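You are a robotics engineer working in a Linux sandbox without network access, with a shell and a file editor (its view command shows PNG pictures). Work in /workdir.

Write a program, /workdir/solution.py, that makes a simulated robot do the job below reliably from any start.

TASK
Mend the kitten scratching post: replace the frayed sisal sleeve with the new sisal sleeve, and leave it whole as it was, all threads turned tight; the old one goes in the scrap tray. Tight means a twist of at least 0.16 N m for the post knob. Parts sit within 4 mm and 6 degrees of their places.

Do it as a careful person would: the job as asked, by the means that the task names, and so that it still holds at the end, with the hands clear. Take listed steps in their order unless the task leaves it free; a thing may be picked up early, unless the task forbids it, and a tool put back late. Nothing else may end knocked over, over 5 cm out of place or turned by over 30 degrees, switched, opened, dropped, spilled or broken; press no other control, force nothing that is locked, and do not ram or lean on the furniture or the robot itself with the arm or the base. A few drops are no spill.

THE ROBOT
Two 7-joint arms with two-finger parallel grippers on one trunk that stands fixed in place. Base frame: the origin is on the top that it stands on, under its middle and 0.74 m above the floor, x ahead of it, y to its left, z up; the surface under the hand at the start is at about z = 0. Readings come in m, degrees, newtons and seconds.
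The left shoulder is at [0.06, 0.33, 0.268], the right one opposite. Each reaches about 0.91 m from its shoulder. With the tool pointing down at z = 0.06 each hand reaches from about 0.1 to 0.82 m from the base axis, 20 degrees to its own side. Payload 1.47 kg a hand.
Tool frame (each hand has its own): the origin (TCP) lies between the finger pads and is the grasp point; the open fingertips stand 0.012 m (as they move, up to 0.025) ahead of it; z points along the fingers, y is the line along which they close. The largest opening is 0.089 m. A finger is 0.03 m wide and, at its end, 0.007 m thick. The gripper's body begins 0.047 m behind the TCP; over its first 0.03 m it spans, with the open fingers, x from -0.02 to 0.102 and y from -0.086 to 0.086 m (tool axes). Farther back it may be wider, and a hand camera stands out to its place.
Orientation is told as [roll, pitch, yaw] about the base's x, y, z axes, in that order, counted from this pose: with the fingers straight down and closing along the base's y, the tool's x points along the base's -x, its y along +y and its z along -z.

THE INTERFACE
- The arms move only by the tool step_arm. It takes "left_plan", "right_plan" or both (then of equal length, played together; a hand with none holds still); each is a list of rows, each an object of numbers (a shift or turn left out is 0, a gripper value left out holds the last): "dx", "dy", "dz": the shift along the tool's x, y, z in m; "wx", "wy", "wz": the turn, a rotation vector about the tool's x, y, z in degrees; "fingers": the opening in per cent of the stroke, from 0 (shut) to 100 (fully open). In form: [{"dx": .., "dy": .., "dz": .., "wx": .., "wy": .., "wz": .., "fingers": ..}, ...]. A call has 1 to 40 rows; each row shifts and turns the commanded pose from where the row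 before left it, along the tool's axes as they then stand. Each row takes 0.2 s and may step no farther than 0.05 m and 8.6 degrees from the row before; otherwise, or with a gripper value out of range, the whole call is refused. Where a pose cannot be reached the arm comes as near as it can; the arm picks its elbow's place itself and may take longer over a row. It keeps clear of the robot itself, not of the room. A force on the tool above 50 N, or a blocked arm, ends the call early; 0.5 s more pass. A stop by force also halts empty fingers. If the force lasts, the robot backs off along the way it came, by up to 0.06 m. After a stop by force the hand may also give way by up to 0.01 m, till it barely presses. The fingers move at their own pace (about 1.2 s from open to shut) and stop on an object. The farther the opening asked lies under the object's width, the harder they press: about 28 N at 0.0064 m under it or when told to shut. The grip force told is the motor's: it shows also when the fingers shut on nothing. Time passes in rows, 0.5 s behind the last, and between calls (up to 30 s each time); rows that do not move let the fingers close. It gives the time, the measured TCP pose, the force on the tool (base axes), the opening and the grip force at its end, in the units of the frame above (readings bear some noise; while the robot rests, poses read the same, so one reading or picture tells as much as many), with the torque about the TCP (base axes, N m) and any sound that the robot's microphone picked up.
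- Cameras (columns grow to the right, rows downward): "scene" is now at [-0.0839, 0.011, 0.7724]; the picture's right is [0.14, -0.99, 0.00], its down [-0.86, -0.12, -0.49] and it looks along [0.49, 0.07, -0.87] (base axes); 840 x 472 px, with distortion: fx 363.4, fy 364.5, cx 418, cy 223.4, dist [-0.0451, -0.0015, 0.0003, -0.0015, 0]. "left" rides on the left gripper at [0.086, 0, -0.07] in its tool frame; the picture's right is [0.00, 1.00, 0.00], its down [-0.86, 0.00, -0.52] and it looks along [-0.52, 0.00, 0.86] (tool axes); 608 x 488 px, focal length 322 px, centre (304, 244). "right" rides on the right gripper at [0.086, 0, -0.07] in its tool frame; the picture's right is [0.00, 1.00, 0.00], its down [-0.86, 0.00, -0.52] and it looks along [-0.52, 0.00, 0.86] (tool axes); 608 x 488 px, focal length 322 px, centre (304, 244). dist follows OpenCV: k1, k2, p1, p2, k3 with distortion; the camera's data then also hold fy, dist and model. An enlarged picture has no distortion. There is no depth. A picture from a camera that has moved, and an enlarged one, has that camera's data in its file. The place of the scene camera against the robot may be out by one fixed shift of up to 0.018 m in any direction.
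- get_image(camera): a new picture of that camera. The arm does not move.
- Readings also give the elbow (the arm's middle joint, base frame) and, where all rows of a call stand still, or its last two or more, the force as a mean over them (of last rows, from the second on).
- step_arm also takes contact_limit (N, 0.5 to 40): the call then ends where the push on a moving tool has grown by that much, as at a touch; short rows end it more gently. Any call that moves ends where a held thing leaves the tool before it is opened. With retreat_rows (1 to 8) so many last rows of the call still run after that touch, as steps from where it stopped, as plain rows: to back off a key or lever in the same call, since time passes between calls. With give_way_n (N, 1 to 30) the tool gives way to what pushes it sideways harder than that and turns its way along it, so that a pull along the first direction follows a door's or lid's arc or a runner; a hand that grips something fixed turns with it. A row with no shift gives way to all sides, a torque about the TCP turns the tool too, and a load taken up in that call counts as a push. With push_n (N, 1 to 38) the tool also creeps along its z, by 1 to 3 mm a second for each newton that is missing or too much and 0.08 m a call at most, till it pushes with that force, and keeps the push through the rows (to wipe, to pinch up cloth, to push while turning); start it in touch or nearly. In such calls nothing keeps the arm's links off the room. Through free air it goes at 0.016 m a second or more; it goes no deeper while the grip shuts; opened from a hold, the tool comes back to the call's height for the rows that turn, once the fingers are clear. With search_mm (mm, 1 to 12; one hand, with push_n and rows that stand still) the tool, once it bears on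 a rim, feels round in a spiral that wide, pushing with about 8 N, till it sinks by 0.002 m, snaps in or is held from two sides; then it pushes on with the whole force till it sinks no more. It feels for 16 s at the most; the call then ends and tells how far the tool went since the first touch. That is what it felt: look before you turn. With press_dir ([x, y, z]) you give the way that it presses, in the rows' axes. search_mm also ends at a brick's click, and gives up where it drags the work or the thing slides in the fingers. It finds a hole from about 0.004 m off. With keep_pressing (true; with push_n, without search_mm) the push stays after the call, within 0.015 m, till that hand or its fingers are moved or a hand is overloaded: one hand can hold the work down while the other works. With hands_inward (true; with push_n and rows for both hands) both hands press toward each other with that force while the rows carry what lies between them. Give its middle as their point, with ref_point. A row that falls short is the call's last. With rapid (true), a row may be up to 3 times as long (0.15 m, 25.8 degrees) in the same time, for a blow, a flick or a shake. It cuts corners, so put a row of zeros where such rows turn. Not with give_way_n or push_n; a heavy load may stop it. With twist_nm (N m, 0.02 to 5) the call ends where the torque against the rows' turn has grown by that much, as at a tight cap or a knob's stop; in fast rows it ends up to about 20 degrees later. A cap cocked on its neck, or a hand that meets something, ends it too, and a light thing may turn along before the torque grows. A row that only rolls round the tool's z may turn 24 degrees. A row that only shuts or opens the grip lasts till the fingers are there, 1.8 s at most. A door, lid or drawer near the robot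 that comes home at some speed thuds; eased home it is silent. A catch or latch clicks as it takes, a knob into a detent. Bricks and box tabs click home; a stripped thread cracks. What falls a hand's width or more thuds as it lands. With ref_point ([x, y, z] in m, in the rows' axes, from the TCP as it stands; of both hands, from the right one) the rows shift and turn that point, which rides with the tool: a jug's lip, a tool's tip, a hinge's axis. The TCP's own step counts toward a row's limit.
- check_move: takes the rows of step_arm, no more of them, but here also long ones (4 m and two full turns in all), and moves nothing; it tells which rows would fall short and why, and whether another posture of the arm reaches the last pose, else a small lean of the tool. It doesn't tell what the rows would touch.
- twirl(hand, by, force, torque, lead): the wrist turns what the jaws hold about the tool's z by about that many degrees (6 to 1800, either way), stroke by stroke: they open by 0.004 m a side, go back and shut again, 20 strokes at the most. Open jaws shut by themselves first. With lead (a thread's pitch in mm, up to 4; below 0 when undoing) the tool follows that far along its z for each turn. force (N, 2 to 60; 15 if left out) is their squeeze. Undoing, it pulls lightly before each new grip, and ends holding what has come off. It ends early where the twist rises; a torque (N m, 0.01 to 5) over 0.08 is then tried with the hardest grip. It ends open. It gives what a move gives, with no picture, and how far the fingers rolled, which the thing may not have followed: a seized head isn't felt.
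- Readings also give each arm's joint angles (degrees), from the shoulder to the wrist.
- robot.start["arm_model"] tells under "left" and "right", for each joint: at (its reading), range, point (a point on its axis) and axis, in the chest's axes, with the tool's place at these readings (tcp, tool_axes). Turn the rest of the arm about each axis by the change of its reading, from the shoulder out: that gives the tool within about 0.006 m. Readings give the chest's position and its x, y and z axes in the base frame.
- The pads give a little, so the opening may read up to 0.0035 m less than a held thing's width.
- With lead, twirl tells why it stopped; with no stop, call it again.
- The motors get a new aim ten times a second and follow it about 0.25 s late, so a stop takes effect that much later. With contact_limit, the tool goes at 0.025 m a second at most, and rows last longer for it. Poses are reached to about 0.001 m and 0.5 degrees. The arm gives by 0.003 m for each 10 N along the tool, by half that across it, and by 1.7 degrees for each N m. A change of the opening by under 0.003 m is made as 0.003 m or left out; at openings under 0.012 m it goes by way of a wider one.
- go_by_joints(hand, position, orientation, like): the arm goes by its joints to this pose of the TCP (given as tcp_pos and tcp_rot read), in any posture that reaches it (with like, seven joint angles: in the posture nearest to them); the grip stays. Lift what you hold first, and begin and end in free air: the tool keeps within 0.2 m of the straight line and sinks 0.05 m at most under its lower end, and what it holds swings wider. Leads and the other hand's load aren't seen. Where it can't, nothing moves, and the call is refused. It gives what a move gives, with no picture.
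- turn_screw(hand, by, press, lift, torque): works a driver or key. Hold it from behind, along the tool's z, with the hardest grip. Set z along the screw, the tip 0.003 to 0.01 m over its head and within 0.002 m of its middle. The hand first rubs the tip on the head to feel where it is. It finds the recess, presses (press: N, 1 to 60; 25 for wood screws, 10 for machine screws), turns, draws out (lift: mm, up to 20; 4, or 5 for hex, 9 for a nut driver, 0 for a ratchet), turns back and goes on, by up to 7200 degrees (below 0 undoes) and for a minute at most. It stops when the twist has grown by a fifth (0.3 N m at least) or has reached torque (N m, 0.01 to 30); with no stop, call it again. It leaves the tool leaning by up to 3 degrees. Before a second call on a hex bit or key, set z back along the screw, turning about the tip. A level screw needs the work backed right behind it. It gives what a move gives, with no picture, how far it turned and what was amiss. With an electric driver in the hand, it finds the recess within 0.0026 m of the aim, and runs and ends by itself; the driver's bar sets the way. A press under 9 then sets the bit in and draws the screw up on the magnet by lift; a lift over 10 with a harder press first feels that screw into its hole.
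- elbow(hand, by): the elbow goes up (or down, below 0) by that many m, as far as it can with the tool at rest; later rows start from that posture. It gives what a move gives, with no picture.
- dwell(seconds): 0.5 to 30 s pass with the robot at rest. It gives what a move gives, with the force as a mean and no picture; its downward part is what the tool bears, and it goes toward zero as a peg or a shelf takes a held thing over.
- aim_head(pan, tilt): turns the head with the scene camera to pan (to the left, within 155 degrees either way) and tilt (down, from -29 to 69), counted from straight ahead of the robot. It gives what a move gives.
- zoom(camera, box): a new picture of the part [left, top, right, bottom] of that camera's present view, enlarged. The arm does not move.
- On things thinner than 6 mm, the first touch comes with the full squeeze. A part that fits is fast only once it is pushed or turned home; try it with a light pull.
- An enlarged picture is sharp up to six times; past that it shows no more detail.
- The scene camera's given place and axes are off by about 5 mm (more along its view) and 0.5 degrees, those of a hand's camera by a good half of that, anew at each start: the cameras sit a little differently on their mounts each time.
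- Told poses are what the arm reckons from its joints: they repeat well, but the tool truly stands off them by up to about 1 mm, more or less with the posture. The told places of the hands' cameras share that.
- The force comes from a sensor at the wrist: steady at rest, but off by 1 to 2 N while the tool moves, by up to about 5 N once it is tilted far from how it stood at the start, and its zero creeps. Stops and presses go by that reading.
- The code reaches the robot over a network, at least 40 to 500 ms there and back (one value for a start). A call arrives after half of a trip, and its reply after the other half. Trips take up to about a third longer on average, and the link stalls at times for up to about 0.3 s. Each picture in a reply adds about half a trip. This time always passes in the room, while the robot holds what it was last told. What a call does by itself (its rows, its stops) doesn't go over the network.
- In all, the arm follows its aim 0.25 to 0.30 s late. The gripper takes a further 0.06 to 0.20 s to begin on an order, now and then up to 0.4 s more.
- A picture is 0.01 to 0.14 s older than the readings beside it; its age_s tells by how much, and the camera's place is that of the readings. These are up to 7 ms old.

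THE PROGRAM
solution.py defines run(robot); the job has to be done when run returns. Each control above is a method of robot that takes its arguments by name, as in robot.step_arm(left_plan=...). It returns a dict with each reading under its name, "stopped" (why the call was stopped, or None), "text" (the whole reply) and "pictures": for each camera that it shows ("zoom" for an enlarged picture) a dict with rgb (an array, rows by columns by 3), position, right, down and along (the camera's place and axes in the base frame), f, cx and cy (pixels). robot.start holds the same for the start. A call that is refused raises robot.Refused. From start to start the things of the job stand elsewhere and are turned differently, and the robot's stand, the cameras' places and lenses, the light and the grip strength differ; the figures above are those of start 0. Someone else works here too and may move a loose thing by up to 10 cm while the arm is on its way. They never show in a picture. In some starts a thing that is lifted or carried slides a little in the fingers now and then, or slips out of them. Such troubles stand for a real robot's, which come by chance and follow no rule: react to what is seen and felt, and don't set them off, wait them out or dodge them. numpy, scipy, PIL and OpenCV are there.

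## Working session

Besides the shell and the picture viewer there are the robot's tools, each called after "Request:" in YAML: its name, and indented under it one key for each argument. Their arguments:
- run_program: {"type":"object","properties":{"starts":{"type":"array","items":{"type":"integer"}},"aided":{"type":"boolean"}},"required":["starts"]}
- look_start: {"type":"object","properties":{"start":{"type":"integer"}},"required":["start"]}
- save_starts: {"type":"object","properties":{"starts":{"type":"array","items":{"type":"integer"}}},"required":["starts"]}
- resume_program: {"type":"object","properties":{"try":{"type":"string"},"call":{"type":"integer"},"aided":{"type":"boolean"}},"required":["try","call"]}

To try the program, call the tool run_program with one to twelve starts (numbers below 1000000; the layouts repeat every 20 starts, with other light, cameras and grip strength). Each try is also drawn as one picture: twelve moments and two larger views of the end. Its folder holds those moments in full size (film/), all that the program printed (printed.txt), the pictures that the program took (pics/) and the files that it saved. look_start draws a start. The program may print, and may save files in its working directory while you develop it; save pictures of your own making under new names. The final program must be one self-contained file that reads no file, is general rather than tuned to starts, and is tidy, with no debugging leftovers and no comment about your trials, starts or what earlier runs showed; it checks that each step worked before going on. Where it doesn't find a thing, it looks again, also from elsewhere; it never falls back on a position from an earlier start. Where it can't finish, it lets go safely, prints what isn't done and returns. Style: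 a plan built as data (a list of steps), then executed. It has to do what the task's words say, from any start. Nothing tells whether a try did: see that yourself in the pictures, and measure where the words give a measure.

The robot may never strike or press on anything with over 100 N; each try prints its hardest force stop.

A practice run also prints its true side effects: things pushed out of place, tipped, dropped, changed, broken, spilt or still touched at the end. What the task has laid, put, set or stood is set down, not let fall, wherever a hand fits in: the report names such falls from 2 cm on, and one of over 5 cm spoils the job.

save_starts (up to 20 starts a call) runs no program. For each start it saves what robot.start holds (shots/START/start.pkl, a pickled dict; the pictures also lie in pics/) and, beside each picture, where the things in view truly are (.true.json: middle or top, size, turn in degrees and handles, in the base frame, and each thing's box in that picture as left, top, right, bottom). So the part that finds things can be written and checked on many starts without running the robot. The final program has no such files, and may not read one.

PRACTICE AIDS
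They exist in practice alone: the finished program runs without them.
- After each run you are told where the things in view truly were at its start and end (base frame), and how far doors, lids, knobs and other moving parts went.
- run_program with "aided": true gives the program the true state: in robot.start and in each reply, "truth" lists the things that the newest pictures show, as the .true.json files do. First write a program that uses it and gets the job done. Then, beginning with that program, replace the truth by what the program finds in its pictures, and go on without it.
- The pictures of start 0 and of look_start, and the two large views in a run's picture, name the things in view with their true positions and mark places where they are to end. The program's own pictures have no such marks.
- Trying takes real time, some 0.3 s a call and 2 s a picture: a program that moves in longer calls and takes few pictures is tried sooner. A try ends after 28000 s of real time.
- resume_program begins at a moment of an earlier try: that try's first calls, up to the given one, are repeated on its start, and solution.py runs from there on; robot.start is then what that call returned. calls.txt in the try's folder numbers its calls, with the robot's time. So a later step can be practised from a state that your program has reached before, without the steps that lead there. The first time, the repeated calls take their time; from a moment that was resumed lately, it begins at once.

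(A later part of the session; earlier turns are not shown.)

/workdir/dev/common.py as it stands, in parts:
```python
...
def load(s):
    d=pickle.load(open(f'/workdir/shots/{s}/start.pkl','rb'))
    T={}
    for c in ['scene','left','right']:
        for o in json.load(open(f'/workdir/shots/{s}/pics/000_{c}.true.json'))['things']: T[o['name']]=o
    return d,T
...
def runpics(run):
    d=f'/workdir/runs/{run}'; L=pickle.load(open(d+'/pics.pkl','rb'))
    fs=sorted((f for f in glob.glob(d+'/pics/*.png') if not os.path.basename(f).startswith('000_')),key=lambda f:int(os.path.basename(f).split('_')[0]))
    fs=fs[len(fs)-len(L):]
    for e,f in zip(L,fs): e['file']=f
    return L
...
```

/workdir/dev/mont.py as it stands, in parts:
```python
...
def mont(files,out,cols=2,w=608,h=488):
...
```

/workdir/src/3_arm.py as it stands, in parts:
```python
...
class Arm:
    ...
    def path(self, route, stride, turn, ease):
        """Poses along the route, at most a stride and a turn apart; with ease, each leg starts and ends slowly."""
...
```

```bash
cd /workdir && cat dev/build.sh dev/spy.py dev/aided_job.py dev/carry_test.py dev/common.py dev/mont.py; ls runs; nproc; free -g
```

```text
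#!/bin/bash
# build.sh final | dev [extra files] | raw files...
cd /workdir
m=$1; shift
if [ $m = final ]; then cat src/*.py > solution.py; exit; fi
if [ $m = dev ]; then cat src/*.py "$@" > solution.py; else cat "$@" > solution.py; fi
python3 -c "
import pickle; print('\n_STRIP=True\n_ARM_MODEL=',pickle.load(open('shots/0/start.pkl','rb'))['arm_model'])" >> solution.py
cat dev/spy.py >> solution.py; python3 -m py_compile solution.py

# ---- dev wrapper
import pickle as _pk, io as _io, contextlib as _cl, traceback as _tb, time as _tm
class _Spy:
    def __init__(s,r):
        s.r=r; s.Refused=r.Refused; s.start=r.start; s.T={}; s.tag=''; s.n=0; s.log=[]; s.now=r.start; s.note(r.start)
        if 'arm_model' not in s.start: s.start=dict(s.start,arm_model=_ARM_MODEL)
    def note(s,o):
        for t in o.get('truth') or []:
            old=s.T.get(t['name']); s.T[t['name']]=t
            k=lambda t:(t.get('centre',t.get('top')),t['yaw'],t.get('tilt'))
            if old and (max(abs(a-b) for a,b in zip(k(old)[0],k(t)[0]))>.0005 or abs(wrap(old['yaw']-t['yaw']))>.5 or old.get('tilt')!=t.get('tilt')): print('      T',t['name'],*k(t))
    def __getattr__(s,name):
        def f(**k):
            o=getattr(s.r,name)(**k); s.n+=1
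            if 'left_tcp_pos' in o:
                s.now=o; h=k.get('hand') or ('left' if 'left_plan' in k else 'right')
                ex=[l for l in o['text'].split('\n') if not l.startswith(('left','right','chest','head','t:','stopped'))]
                print(f"   #{s.n} {name[:5]} {h[0]} t{o['t']}",o[h+'_tcp_pos'],o[h+'_tcp_rot'],'F',o[h+'_wrist_force'],'w',o[h+'_width'],o[h+'_grasp_force'],'q',[round(x) for x in o[h+'_joint angles']],(o['stopped'] or '').replace('the force on the tool changed by as much as was asked','TOUCH').split(';')[0],*ex)
            elif name=='check_move': print(f'   #{s.n} check',o['text'][:150])
            else:
                print(f'   #{s.n} pic{len(s.log)}',k,s.tag)
            s.note(o)
            for p in (o.get('pictures') or {}).values():
                s.log.append(dict(tag=s.tag,n=s.n,args=k,cam={a:b for a,b in p.items() if a!='rgb'},truth=dict(s.T),seen=[t['name'] for t in o.get('truth') or []],now={a:b for a,b in s.now.items() if a not in('pictures','text','truth')}))
            if _STRIP: o={a:b for a,b in o.items() if a!='truth'}
            return o
        return f
_run=run
def run(robot):
    global SPY
    SPY=spy=_Spy(robot); buf=_io.StringIO(); t0=_tm.time()
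    try:
        with _cl.redirect_stdout(buf):
            try: _run(spy)
            except Exception: print('CRASH',_tb.format_exc())
    finally:
        open('log.txt','w').write(buf.getvalue()); _pk.dump(spy.log,open('pics.pkl','wb'))
        print('\n'.join(l[:200] for l in buf.getvalue().split('\n') if l and not l.startswith(('  ','==')))[-700:], 'real %d s'%(_tm.time()-t0))
import pickle
TRUE={KNOB:'post knob',TOY:'toy arm',BRUSH:'grooming brush ring',OAK:'oak ring',OLD:'frayed sisal sleeve',NEW:'new sisal sleeve'}
class Job:
    def __init__(s,robot):
        s.link=Link(robot); s.arms={h:Arm(s.link,h) for h in('left','right')}; s.T=robot.T
        s.at={}; s.on=[OLD,OAK,BRUSH,TOY,KNOB]
    def xy(s,n): t=s.T[TRUE.get(n,n)]; return np.array(t.get('centre',t.get('top'))[:2])
    def pic(s,tag,cam=None): s.link.robot.tag=tag; s.link.call('get_image',camera=cam or s.arm.side)
    def blocks(s,skip=()):
        B={'robot':[block((0,0),.12,radius=.06),block((-.01,0),.9,radius=.03),block((.06,.33),.33,radius=.085),block((.06,-.33),.33,radius=.085)]}
        B['foot']=[block(s.post,.032,(.09,.09),s.yaw)]
        B['post']=[block(s.post,STUD_TOP,radius=.01)]+[block(s.post,p.seat+p.height,radius=p.reach) if p is not TOY else block(s.post,.268,(.066,0),s.yaw,.015) for p in s.on]
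        B['tray']=[block(s.xy('scrap tray inside'),.042,TRAY_HALF,s.T['scrap tray inside']['yaw']+90)]
        L=s.T.get('scratching post leaflet')
        if L:
            c=np.array(L['centre'][:2]); n=heading(L['yaw']+90)
            B['leaf']=[block(c+n*.0965*k*.7,.265*(k+.2),(.21,.0965*(1-k*.7)),L['yaw']) for k in (0,.2,.4,.6,.8)]
        for p,(xy,z,yaw) in s.at.items(): B[p]=[block(xy,z+p.height,radius=p.reach) if p is not TOY else block(xy,z+.04,(.066,0),yaw,.02)]
        return [b for k,v in B.items() if k not in skip for b in v]
    def best(s,routes,skip=()):
        a=s.arm; o=[x for x in s.arms.values() if x is not a][0]
        c=a.rehearse(routes,s.blocks(),s.blocks(skip),o)
        print('  costs',np.round(c,2).tolist())
        for i in np.argsort(c)[:6]:
            if np.isfinite(c[i]) and a.can_take(routes[i]): return routes[i]
        raise Trouble('no route')
    def route(s,xy,z,yaws,lean=0,skip=(),high=TRAVEL_Z):
        a=s.arm; up=at_height(a.pose,max(high,a.pose[2]))
        return s.best([[up,pose(xy,high,y,lean),pose(xy,z,y,lean)] for y in yaws],skip)
    def grip(s,p):
        w=s.arm.fingers(p.width-.009)
        if abs(w-p.width-.001)>.004: raise Trouble('no grip')
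    def run(s):
        s.post=s.xy(TOY); s.yaw=s.T['toy arm']['yaw']; s.at[NEW]=(s.xy(NEW),.01,0)
        for h,a in s.arms.items():
            xy=a.shoulder+.4*heading(50*np.sign(a.shoulder[1]))
            a.move(pose(xy,.48,a.easy_yaw(xy)))
        s.pic('survey','scene')
        rot=s.post[0]>.4
        a=s.arm=s.arms['left' if rot else 'right']
        e=a.easy_yaw(s.post)
        for z,y in((.44,e-90),(.32,e-90),(.32,e+90),(.44,e+90)):
            a.move(pose(s.post,z,y)); s.pic('calib')
        ty=s.xy('scrap tray inside')[1]
        if rot: spots={KNOB:(.55,.19),TOY:(.45,.29),BRUSH:(.42,.18),OAK:(.32,.18)}
        else: spots={KNOB:(s.post[0]+.05,ty-.135),TOY:(.47,max(ty-.24,-.36)),BRUSH:(.135,.08),OAK:(.135,-.03)}
        if s.post[0]<.27: spots.update({BRUSH:(.36,-.26),OAK:(.42,-.17)})
        yaws={}
        for p in (KNOB,TOY,BRUSH,OAK):
            print('== take',p.name)
            ys=[e] if p is KNOB else s.yaw+np.arange(0,360,180 if p is TOY else 36)
            r=s.route(s.post,p.seat+p.grip,ys,skip=['post']); yaws[p]=r[-1][3]
            a.move(r[0],r[1],at_height(r[1],.31 if p is KNOB else .29),opening=p.width+.024); s.pic('hover_post '+p.name)
            a.move(at_height(r[2],r[2][2]+.025),speed=.08)
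            a.move(r[2],speed=.025,touch=5)
            if p is KNOB:
                for i in range(6):
                    st=a.act('twirl',hand=a.side,by=-1800,force=20,lead=-THREAD_PITCH_MM,torque=.6)
                    if 'come off' in st: break
                else: raise Trouble('knob on')
                s.post=a.pose[:2]
            else: s.grip(p)
            s.pic('gripped_post '+p.name); s.on.remove(p)
            a.move(at_height(a.pose,STUD_TOP+p.grip+.01),speed=.04); 
            xy=np.array(spots[p])
            r=s.route(xy,p.grip,np.arange(0,360,20))
            a.move(r[0],r[1],at_height(r[2],r[2][2]+.015),speed=.15); s.pic('held_low '+p.name)
            t=a.move(at_height(r[2],r[2][2]-.008),speed=.012,touch=4)
            a.fingers(p.width+.024); s.at[p]=(xy,0,r[2][3])
            a.move(at_height(r[2],p.height+.06),speed=.1); s.pic('parked '+p.name)
        print('== old')
        p=OLD; high=STUD_TOP+p.grip+.012
        r=s.route(s.post,p.seat+p.grip,s.yaw+np.arange(0,360,36),p.lean,['post'],high)
        a.move(r[0],r[1],at_height(r[2],.235),opening=.089); s.pic('hover_post old'); s.pic('scene old','scene')
        a.move(r[2],speed=.025,touch=5); s.grip(p); s.pic('gripped_post old'); s.on.remove(p)
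        a.move(r[1],speed=.05); s.pic('held old')
        t=s.xy('scrap tray inside'); y=s.T['scrap tray inside']['yaw']+90
        r=s.best([[pose(t+.05*heading(k),high,k,p.lean-90),pose(t+.05*heading(k),.041,k,p.lean-90)] for k in(y,y+180)],['tray'])
        a.move(r[0],at_height(r[1],.085),speed=.15); s.pic('over tray')
        a.move(at_height(r[1],.035),speed=.02,touch=4); a.fingers(.07); s.pic('laid')
        a.move(at_height(r[1],.2),speed=.1);a.move(pose(r[1],.25,r[1][3])); s.pic('in tray')
        for p in (NEW,OAK,BRUSH,TOY,KNOB):
            print('== fit',p.name)
            for k in range(3):
                xy,z,yaw=s.at[p]
                if p is NEW:
                    a.move(at_height(a.pose,TRAVEL_Z),pose(xy,TRAVEL_Z,a.easy_yaw(xy)),pose(xy,.29,a.easy_yaw(xy)),opening=.089); s.pic('above new')
                    xy=s.xy(p); s.at[p]=(xy,z,yaw)
                r=s.route(xy,z+p.grip,np.arange(0,360,20) if p is NEW else [yaw],p.lean,[p])
                a.move(r[0],r[1],at_height(r[2],z+p.height+.055),opening=.089 if p is NEW else p.width+.024); s.pic('hover '+p.name)
                t=s.T[TRUE[p]]
                s.at[p]=(s.xy(p),t['foot_top_z'][0],yaw if p is not TOY else yaw+wrap(t['yaw']-yaw,180))
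                if norm(s.xy(p)-xy)<.006: break
            xy,z,yaw=s.at[p]; g=pose(xy,z+p.grip,yaw if p is TOY else r[2][3],p.lean)
            a.move(at_height(g,a.pose[2])); a.move(g,speed=.025,touch=5); s.pic('around '+p.name); s.grip(p); s.pic('gripped '+p.name); del s.at[p]
            a.move(at_height(g,g[2]+.03),speed=.05)
            high=max(TRAVEL_Z,STUD_TOP+p.grip+.025)
            r=s.route(s.post,p.seat+p.grip,np.arange(0,360,20) if p is NEW else [yaws[p]],p.lean,['post'],high)
            a.move(r[0],r[1],speed=.15); s.pic('held_high '+p.name); 
            a.move(at_height(r[1],STUD_TOP+p.grip+.004),speed=.08); s.pic('held_over '+p.name); s.pic('scene '+p.name,'scene')
            for k in range(3):
                a.move(at_height(r[2],r[2][2]-.004),speed=.012 if p is KNOB else .025,touch=4)
                if a.pose[2]<r[2][2]+(.015 if p is KNOB else .003): break
            else: raise Trouble('stuck')
            if p is KNOB:
                for i in range(6):
                    if a.act('twirl',hand=a.side,by=1800,force=20,lead=THREAD_PITCH_MM,torque=TIGHT_NM): break
            else: a.fingers(p.width+.024)
            s.on.append(p); a.move(at_height(a.pose,.31),speed=.1); s.pic('fitted '+p.name)
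        a.move(pose(s.post,.42,e)); s.pic('end'); s.pic('end','scene')
def run(robot):
    j=Job(robot)
    try: j.run()
    except Trouble as e:
        print('TROUBLE',e); j.link.call('dwell',seconds=3); j.pic('trouble'); j.pic('trouble','scene')
def travel(s,goals,rise,arms,**k):
    opts=[]
    for a in arms:
        o=[x for x in s.arms.values() if x is not a][0]
        R=a.routes(goals,rise); c=a.rehearse(R,s.blocks(),o); print('  costs',a.side,np.round(c.reshape(len(goals),-1).min(1),2).tolist())
        opts+=[(ci,i,a,R[i]) for i,ci in enumerate(c) if np.isfinite(ci)]
    for c,i,a,r in sorted(opts,key=lambda o:o[0])[:10]:
        if a.can_take(r):
            s.arm=a; a.move(*r[1:-1],**k); return r[-1]
    raise Trouble('no route')
def run(robot):
    s=Job(robot)
    s.post=s.xy(TOY); s.yaw=s.T['toy arm']['yaw']; s.at[NEW]=(s.xy(NEW),.01,0)
    def rest(a):
        xy=a.shoulder+.4*heading(50*np.sign(a.shoulder[1]))
        a.move(pose(xy,.48,a.easy_yaw(xy)))
    for a in s.arms.values(): rest(a)
    s.pic('survey','scene'); p=NEW
    def rel():
        t=s.T[TRUE[p]]; x,R=a.measured(); print('  rel',s.link.now['t'],np.round(1000*R.T@(np.array(t['centre'])-x)).astype(int),t['tilt'])
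    try:
        arms=list(s.arms.values())
        for k in range(3):
            xy,z,yaw=s.at[p]
            g=travel(s,[pose(xy,z+p.grip,y,50) for y in range(0,360,20)],.125,arms,opening=.089); a=s.arm; arms=[a]; s.pic('hover '+p.name)
            if norm(s.xy(p)-xy)<.006: a.move(at_height(g,.215)); s.pic('hover2 '+p.name)
            s.at[p]=(s.xy(p),s.T[TRUE[p]]['foot_top_z'][0],0)
            if norm(s.xy(p)-xy)<.006: break
            print('MOVED')
        a.move(g,speed=.025,touch=5); s.pic('around '+p.name); s.grip(p); s.pic('gripped '+p.name); rel()
        a.move(at_height(g,g[2]+.03),speed=.05);rel(); del s.at[p]
        a.load=np.array([[*(np.array([np.sin(.873),0,np.cos(.873)])*d),.03] for d in (0,.05,.1)])
        for i in range(3):
            travel(s,[pose(s.post,.42,y,50) for y in range(0,360,20)],0,arms,speed=.15);rel()
            if i==0: s.pic('carried')
            travel(s,[g],.03,arms,speed=.15);rel()
        s.pic('carried'); a.move(at_height(g,g[2]-.01),speed=.02,touch=4);rel(); a.fingers(.089); a.load=a.load[:0]; a.move(at_height(g,.25))
        s.at[p]=(g[:2],z,0)
        e=a.easy_yaw(s.post)
        for z,y in((.44,e-90),(.32,e-90),(.32,e+90),(.44,e+90)):
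            travel(s,[pose(s.post,z,y)],0,arms); s.pic('calib')
    except Trouble as e:
        print('TROUBLE',e); s.link.call('dwell',seconds=3); s.pic('trouble'); s.pic('trouble','scene')
import pickle,json,numpy as np
def load(s):
    d=pickle.load(open(f'/workdir/shots/{s}/start.pkl','rb'))
    T={}
    for c in ['scene','left','right']:
        for o in json.load(open(f'/workdir/shots/{s}/pics/000_{c}.true.json'))['things']: T[o['name']]=o
    return d,T
import glob,cv2,os
def runpics(run):
    d=f'/workdir/runs/{run}'; L=pickle.load(open(d+'/pics.pkl','rb'))
    fs=sorted((f for f in glob.glob(d+'/pics/*.png') if not os.path.basename(f).startswith('000_')),key=lambda f:int(os.path.basename(f).split('_')[0]))
    fs=fs[len(fs)-len(L):]
    for e,f in zip(L,fs): e['file']=f
    return L
def pic(e): return dict(e['cam'],rgb=cv2.imread(e['file'])[:,:,::-1].copy())
import sys,cv2,numpy as np
def mont(files,out,cols=2,w=608,h=488):
    ims=[]
    for f in files:
        im=cv2.imread(f) if isinstance(f,str) else f
        k=min(w/im.shape[1],h/im.shape[0]); im=cv2.resize(im,None,fx=k,fy=k,interpolation=cv2.INTER_AREA if k<1 else cv2.INTER_CUBIC)[:h,:w]
        c=np.zeros((h,w,3),np.uint8); c[:im.shape[0],:im.shape[1]]=im
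        if isinstance(f,str): cv2.putText(c,f.split('/')[-1],(5,18),0,.55,(0,255,255),1)
        ims.append(c)
    while len(ims)%cols: ims.append(ims[0]*0)
    cv2.imwrite(out,np.vstack([np.hstack(ims[i:i+cols]) for i in range(0,len(ims),cols)]))
if __name__=='__main__':
    cols=int(sys.argv[1]); w=int(sys.argv[2]); mont(sys.argv[3:],'/tmp/m.png',cols,w,int(w*488/608))
002_start0
003_start0
004_start0
005_start0
006_start0
007_start1
008_start0
008_start2
008_start3
008_start4
008_start5
008_start9
009_start0
009_start10
009_start3
009_start4
009_start5
009_start6
009_start7
009_start9
2
               total        used        free      shared  buff/cache   available
Mem:               3           0           3           0           0           3
Swap:              0           0           0
```

```bash
cd /workdir && python3 - <<'E'
import sys; sys.path.insert(0,'dev')
from common import *; from mont import mont
L=runpics('007_start1')
for i,e in enumerate(L): print(i,e['tag'],e['args'],e['file'].split('/')[-1])
print({k:v for k,v in L[1]['cam'].items()})
for k,v in L[0]['truth'].items(): print(v)
mont([L[i]['file'] for i in (1,2,3,5,6,8,9,10,12)],'/tmp/m.png',3,608,488)
E
```

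```text
0 survey {'camera': 'scene'} 005_scene.png
1 calib {'camera': 'right'} 008_right.png
2 calib {'camera': 'right'} 010_right.png
3 calib {'camera': 'right'} 013_right.png
4 calib {'camera': 'right'} 015_right.png
5 hover_post post knob {'camera': 'right'} 019_right.png
6 gripped_post post knob {'camera': 'right'} 028_right.png
7 held_low post knob {'camera': 'right'} 034_right.png
8 parked post knob {'camera': 'right'} 038_right.png
9 hover_post toy arm {'camera': 'right'} 042_right.png
10 gripped_post toy arm {'camera': 'right'} 046_right.png
11 held_low toy arm {'camera': 'right'} 051_right.png
12 parked toy arm {'camera': 'right'} 055_right.png
13 hover_post brush ring {'camera': 'right'} 058_right.png
14 gripped_post brush ring {'camera': 'right'} 063_right.png
15 trouble {'camera': 'right'} 066_right.png
16 trouble {'camera': 'scene'} 067_scene.png
{'position': array([0.3652, 0.0277, 0.5086]), 'right': array([-0.497 , -0.8678, -0.0011]), 'down': array([-0.7426,  0.4246,  0.5179]), 'along': array([-0.4489,  0.2582, -0.8555]), 'f': 321.8, 'cx': 304.0, 'cy': 244.0, 'age_s': 0.039}
{'name': 'new sisal sleeve', 'centre': [0.248, 0.255, 0.085], 'size': [0.055, 0.052, 0.15], 'yaw': 156.0, 'tilt': 0, 'foot_top_z': [0.01, 0.16]}
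{'name': 'oak ring', 'centre': [0.29, 0.07, 0.19], 'size': [0.058, 0.055, 0.016], 'yaw': -90.0, 'tilt': 0, 'foot_top_z': [0.182, 0.198]}
{'name': 'grooming brush ring', 'centre': [0.29, 0.07, 0.213], 'size': [0.054, 0.051, 0.03], 'yaw': -90.0, 'tilt': 0, 'foot_top_z': [0.198, 0.228]}
{'name': 'toy arm', 'centre': [0.29, 0.07, 0.248], 'size': [0.16, 0.046, 0.04], 'yaw': -90.0, 'tilt': 0, 'foot_top_z': [0.228, 0.268]}
{'name': 'post knob', 'centre': [0.29, 0.07, 0.257], 'size': [0.038, 0.038, 0.028], 'yaw': -90.0, 'tilt': 0, 'foot_top_z': [0.243, 0.271]}
{'name': 'frayed sisal sleeve', 'centre': [0.29, 0.07, 0.107], 'size': [0.055, 0.052, 0.15], 'yaw': -90.0, 'tilt': 0, 'foot_top_z': [0.032, 0.182]}
{'name': 'scrap tray inside', 'top': [0.29, -0.128, 0.014], 'size': [0.132, 0.178], 'yaw': -90.0}
{'name': 'scratching post leaflet', 'centre': [0.591, 0.112, 0.133], 'size': [0.42, 0.193, 0.265], 'yaw': -97.0, 'tilt': 0, 'foot_top_z': [0.0, 0.265]}
{'name': 'scrap tray', 'centre': [0.29, -0.128, 0.026], 'size': [0.14, 0.186, 0.032], 'yaw': -90.0, 'tilt': 0, 'foot_top_z': [0.01, 0.042]}
```

View /tmp/m.png

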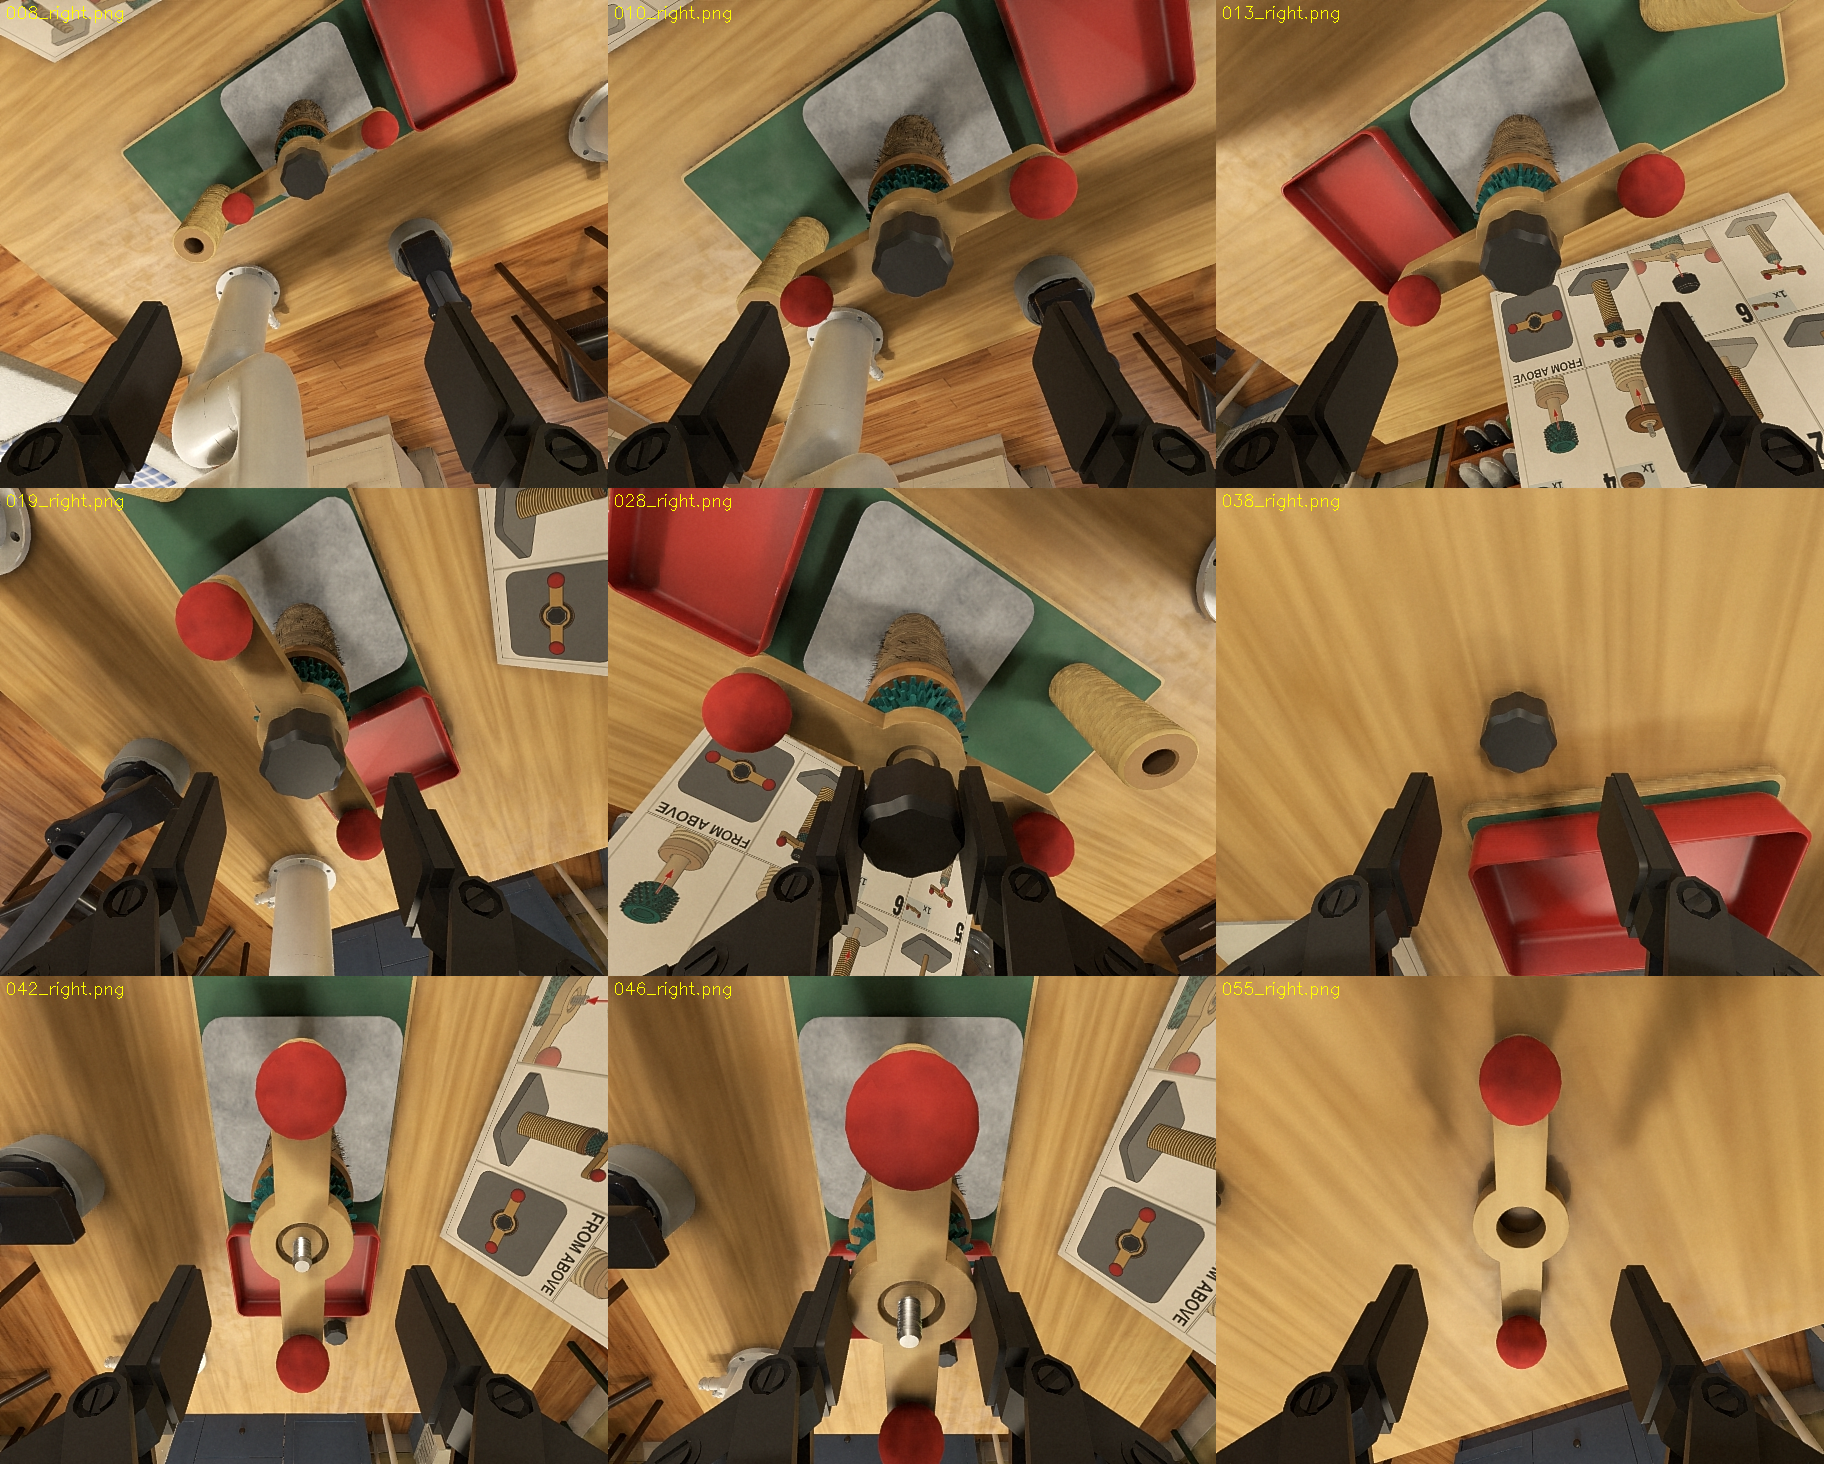

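```bash
cd /workdir && python3 - <<'E'
import sys; sys.path.insert(0,'dev')
from common import *; from mont import mont
fs=[runpics(r)[0]['file'] for r in ('008_start0','008_start9','009_start7','009_start3')]+[runpics('009_start5')[-1]['file'],runpics('009_start6')[-1]['file']]
mont(fs,'/tmp/m.png',2,840,472)
E
```

```text
(no output)
```

View /tmp/m.png

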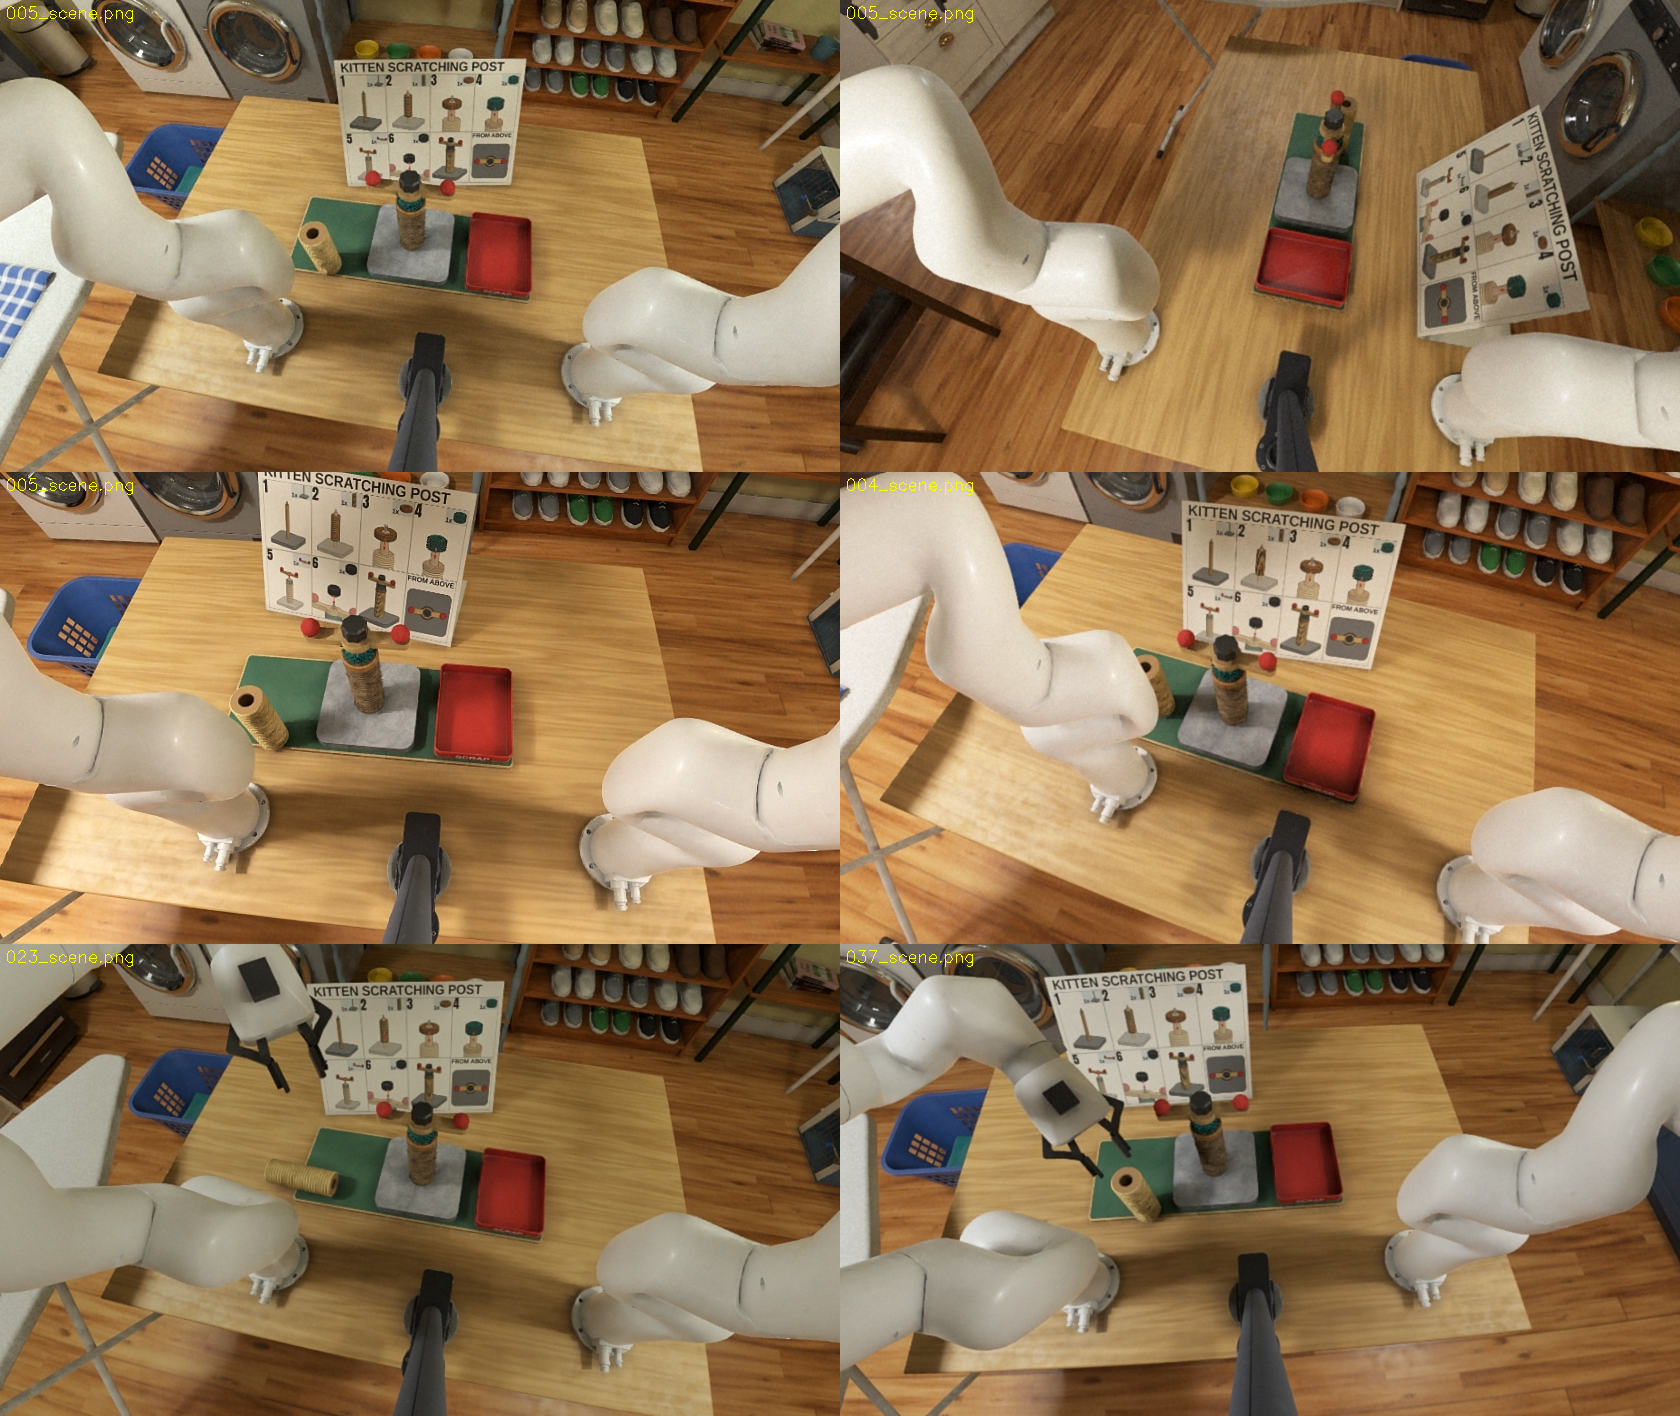

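```bash
cd /workdir && python3 - <<'E'
import sys; sys.path.insert(0,'dev')
from common import *
print(runpics('009_start5')[-1]['truth']['new sisal sleeve'])
import glob,pickle
seen=set()
for f in sorted(glob.glob('runs/00[2-6]_start0/*.pkl')):
    try: p,T,r=pickle.load(open(f,'rb'))
    except Exception as e: continue
    T=T.values() if isinstance(T,dict) else T
    for t in T or []:
        if t.get('tilt') and str(t) not in seen: seen.add(str(t)); print(f,t)
E
tail -25 runs/007_start1/log.txt | cut -c1-220; cat runs/009_start5/printed.txt; ls runs/009_start5; python3 -c "import numpy,scipy,cv2,sys;print(numpy.__version__,scipy.__version__,cv2.__version__,sys.version)"
```

```text
{'name': 'new sisal sleeve', 'centre': [0.235, 0.329, 0.036], 'size': [0.055, 0.052, 0.15], 'yaw': 177.0, 'tilt': 90, 'foot_top_z': [0.01, 0.062]}
runs/003_start0/b0.pkl {'name': 'post knob', 'centre': [0.29, 0.071, 0.319], 'size': [0.038, 0.038, 0.028], 'yaw': -61.0, 'tilt': 1, 'foot_top_z': [0.304, 0.333]}
runs/003_start0/b2.pkl {'name': 'post knob', 'centre': [0.138, -0.284, 0.014], 'size': [0.038, 0.038, 0.028], 'yaw': -165.0, 'tilt': 180, 'foot_top_z': [0.0, 0.028]}
runs/004_start0/brush_0.pkl {'name': 'grooming brush ring', 'centre': [0.514, -0.299, 0.024], 'size': [0.054, 0.051, 0.03], 'yaw': -90.0, 'tilt': 157, 'foot_top_z': [-0.001, 0.049]}
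runs/006_start0/e0.pkl {'name': 'post knob', 'centre': [0.295, 0.07, 0.271], 'size': [0.038, 0.038, 0.028], 'yaw': -68.0, 'tilt': 3, 'foot_top_z': [0.256, 0.286]}
      T toy arm [0.471, -0.359, 0.034] -120.0 0
   #40 pic11 {'camera': 'right'} held_low toy arm
      T toy arm [0.471, -0.358, 0.034] -120.0 0
   #41 step_ r t286.0 [0.4712, -0.3592, 0.026] [-0.1, 0.0, -119.7] F [0.0, -0.1, 0.2] w 0.0461 27.2 q [-9, 12, 4, 141, -2, 27, -63] stopped in row 8 (right hand): TOUCH
      T toy arm [0.471, -0.359, 0.02] -120.0 0
   #42 step_ r t287.7 [0.4712, -0.3592, 0.026] [-0.1, 0.0, -119.7] F [0.0, -0.1, 0.1] w 0.0701 0.2 q [-9, 12, 4, 141, -2, 27, -63] 
   #43 step_ r t289.6 [0.4701, -0.3601, 0.0748] [0.0, 0.0, -120.2] F [-0.2, -0.4, 0.0] w 0.0701 0.0 q [-9, 4, 5, 140, -1, 35, -64] 
   #44 pic12 {'camera': 'right'} parked toy arm
== take brush ring
  costs [0.63 0.64 0.7  0.99  inf 1.15 0.75 0.66 0.64 0.62]
   #45 check every row is in reach
   #46 step_ r t296.8 [0.2904, 0.0699, 0.289] [0.1, 0.1, -126.1] F [-0.3, -0.1, -0.6] w 0.0749 0.1 q [9, -5, 49, 111, 4, 73, 3] 
   #47 pic13 {'camera': 'right'} hover_post brush ring
   #48 step_ r t299.3 [0.2905, 0.0692, 0.2498] [0.1, 0.1, -126.1] F [-0.1, -0.2, -0.4] w 0.0749 0.1 q [10, -4, 49, 116, 3, 66, 4] 
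   #49 step_ r t301.2 [0.2908, 0.07, 0.2251] [0.1, 0.1, -126.1] F [0.1, -0.4, -0.2] w 0.0749 0.1 q [10, -2, 49, 119, 2, 62, 5] 
   #50 step_ r t302.9 [0.2907, 0.07, 0.2249] [0.1, 0.1, -126.1] F [-0.6, -0.1, 0.0] w 0.0511 24.0 q [10, -2, 49, 119, 2, 62, 5] 
      T grooming brush ring [0.29, 0.069, 0.213] -90.0 0
   #51 pic14 {'camera': 'right'} gripped_post brush ring
   #52 step_ r t306.6 [0.2905, 0.0697, 0.2944] [0.1, 0.2, -126.1] F [0.0, -0.3, -0.7] w 0.0511 24.1 q [10, -5, 48, 110, 4, 74, 3] 
      T grooming brush ring [0.29, 0.069, 0.283] -90.0 0
  costs [inf inf inf inf inf inf inf inf inf inf inf inf inf inf inf inf inf inf]
TROUBLE no route
   #53 dwell r t310.6 [0.2905, 0.0697, 0.2944] [0.1, 0.1, -126.1] F [0.2, -0.2, -0.8] w 0.0511 24.5 q [10, -5, 48, 110, 4, 74, 3] 
   #54 pic15 {'camera': 'right'} trouble
   #55 pic16 {'camera': 'scene'} trouble
TROUBLE the part has left the fingers real 38 s
calls.txt
film
film.png
log.txt
pics
pics.pkl
printed.txt
solution.py
2.3.5 1.16.1 4.12.0 3.13.15 (main, Aug  5 2026, 12:25:43) [GCC 15.3.0]
```

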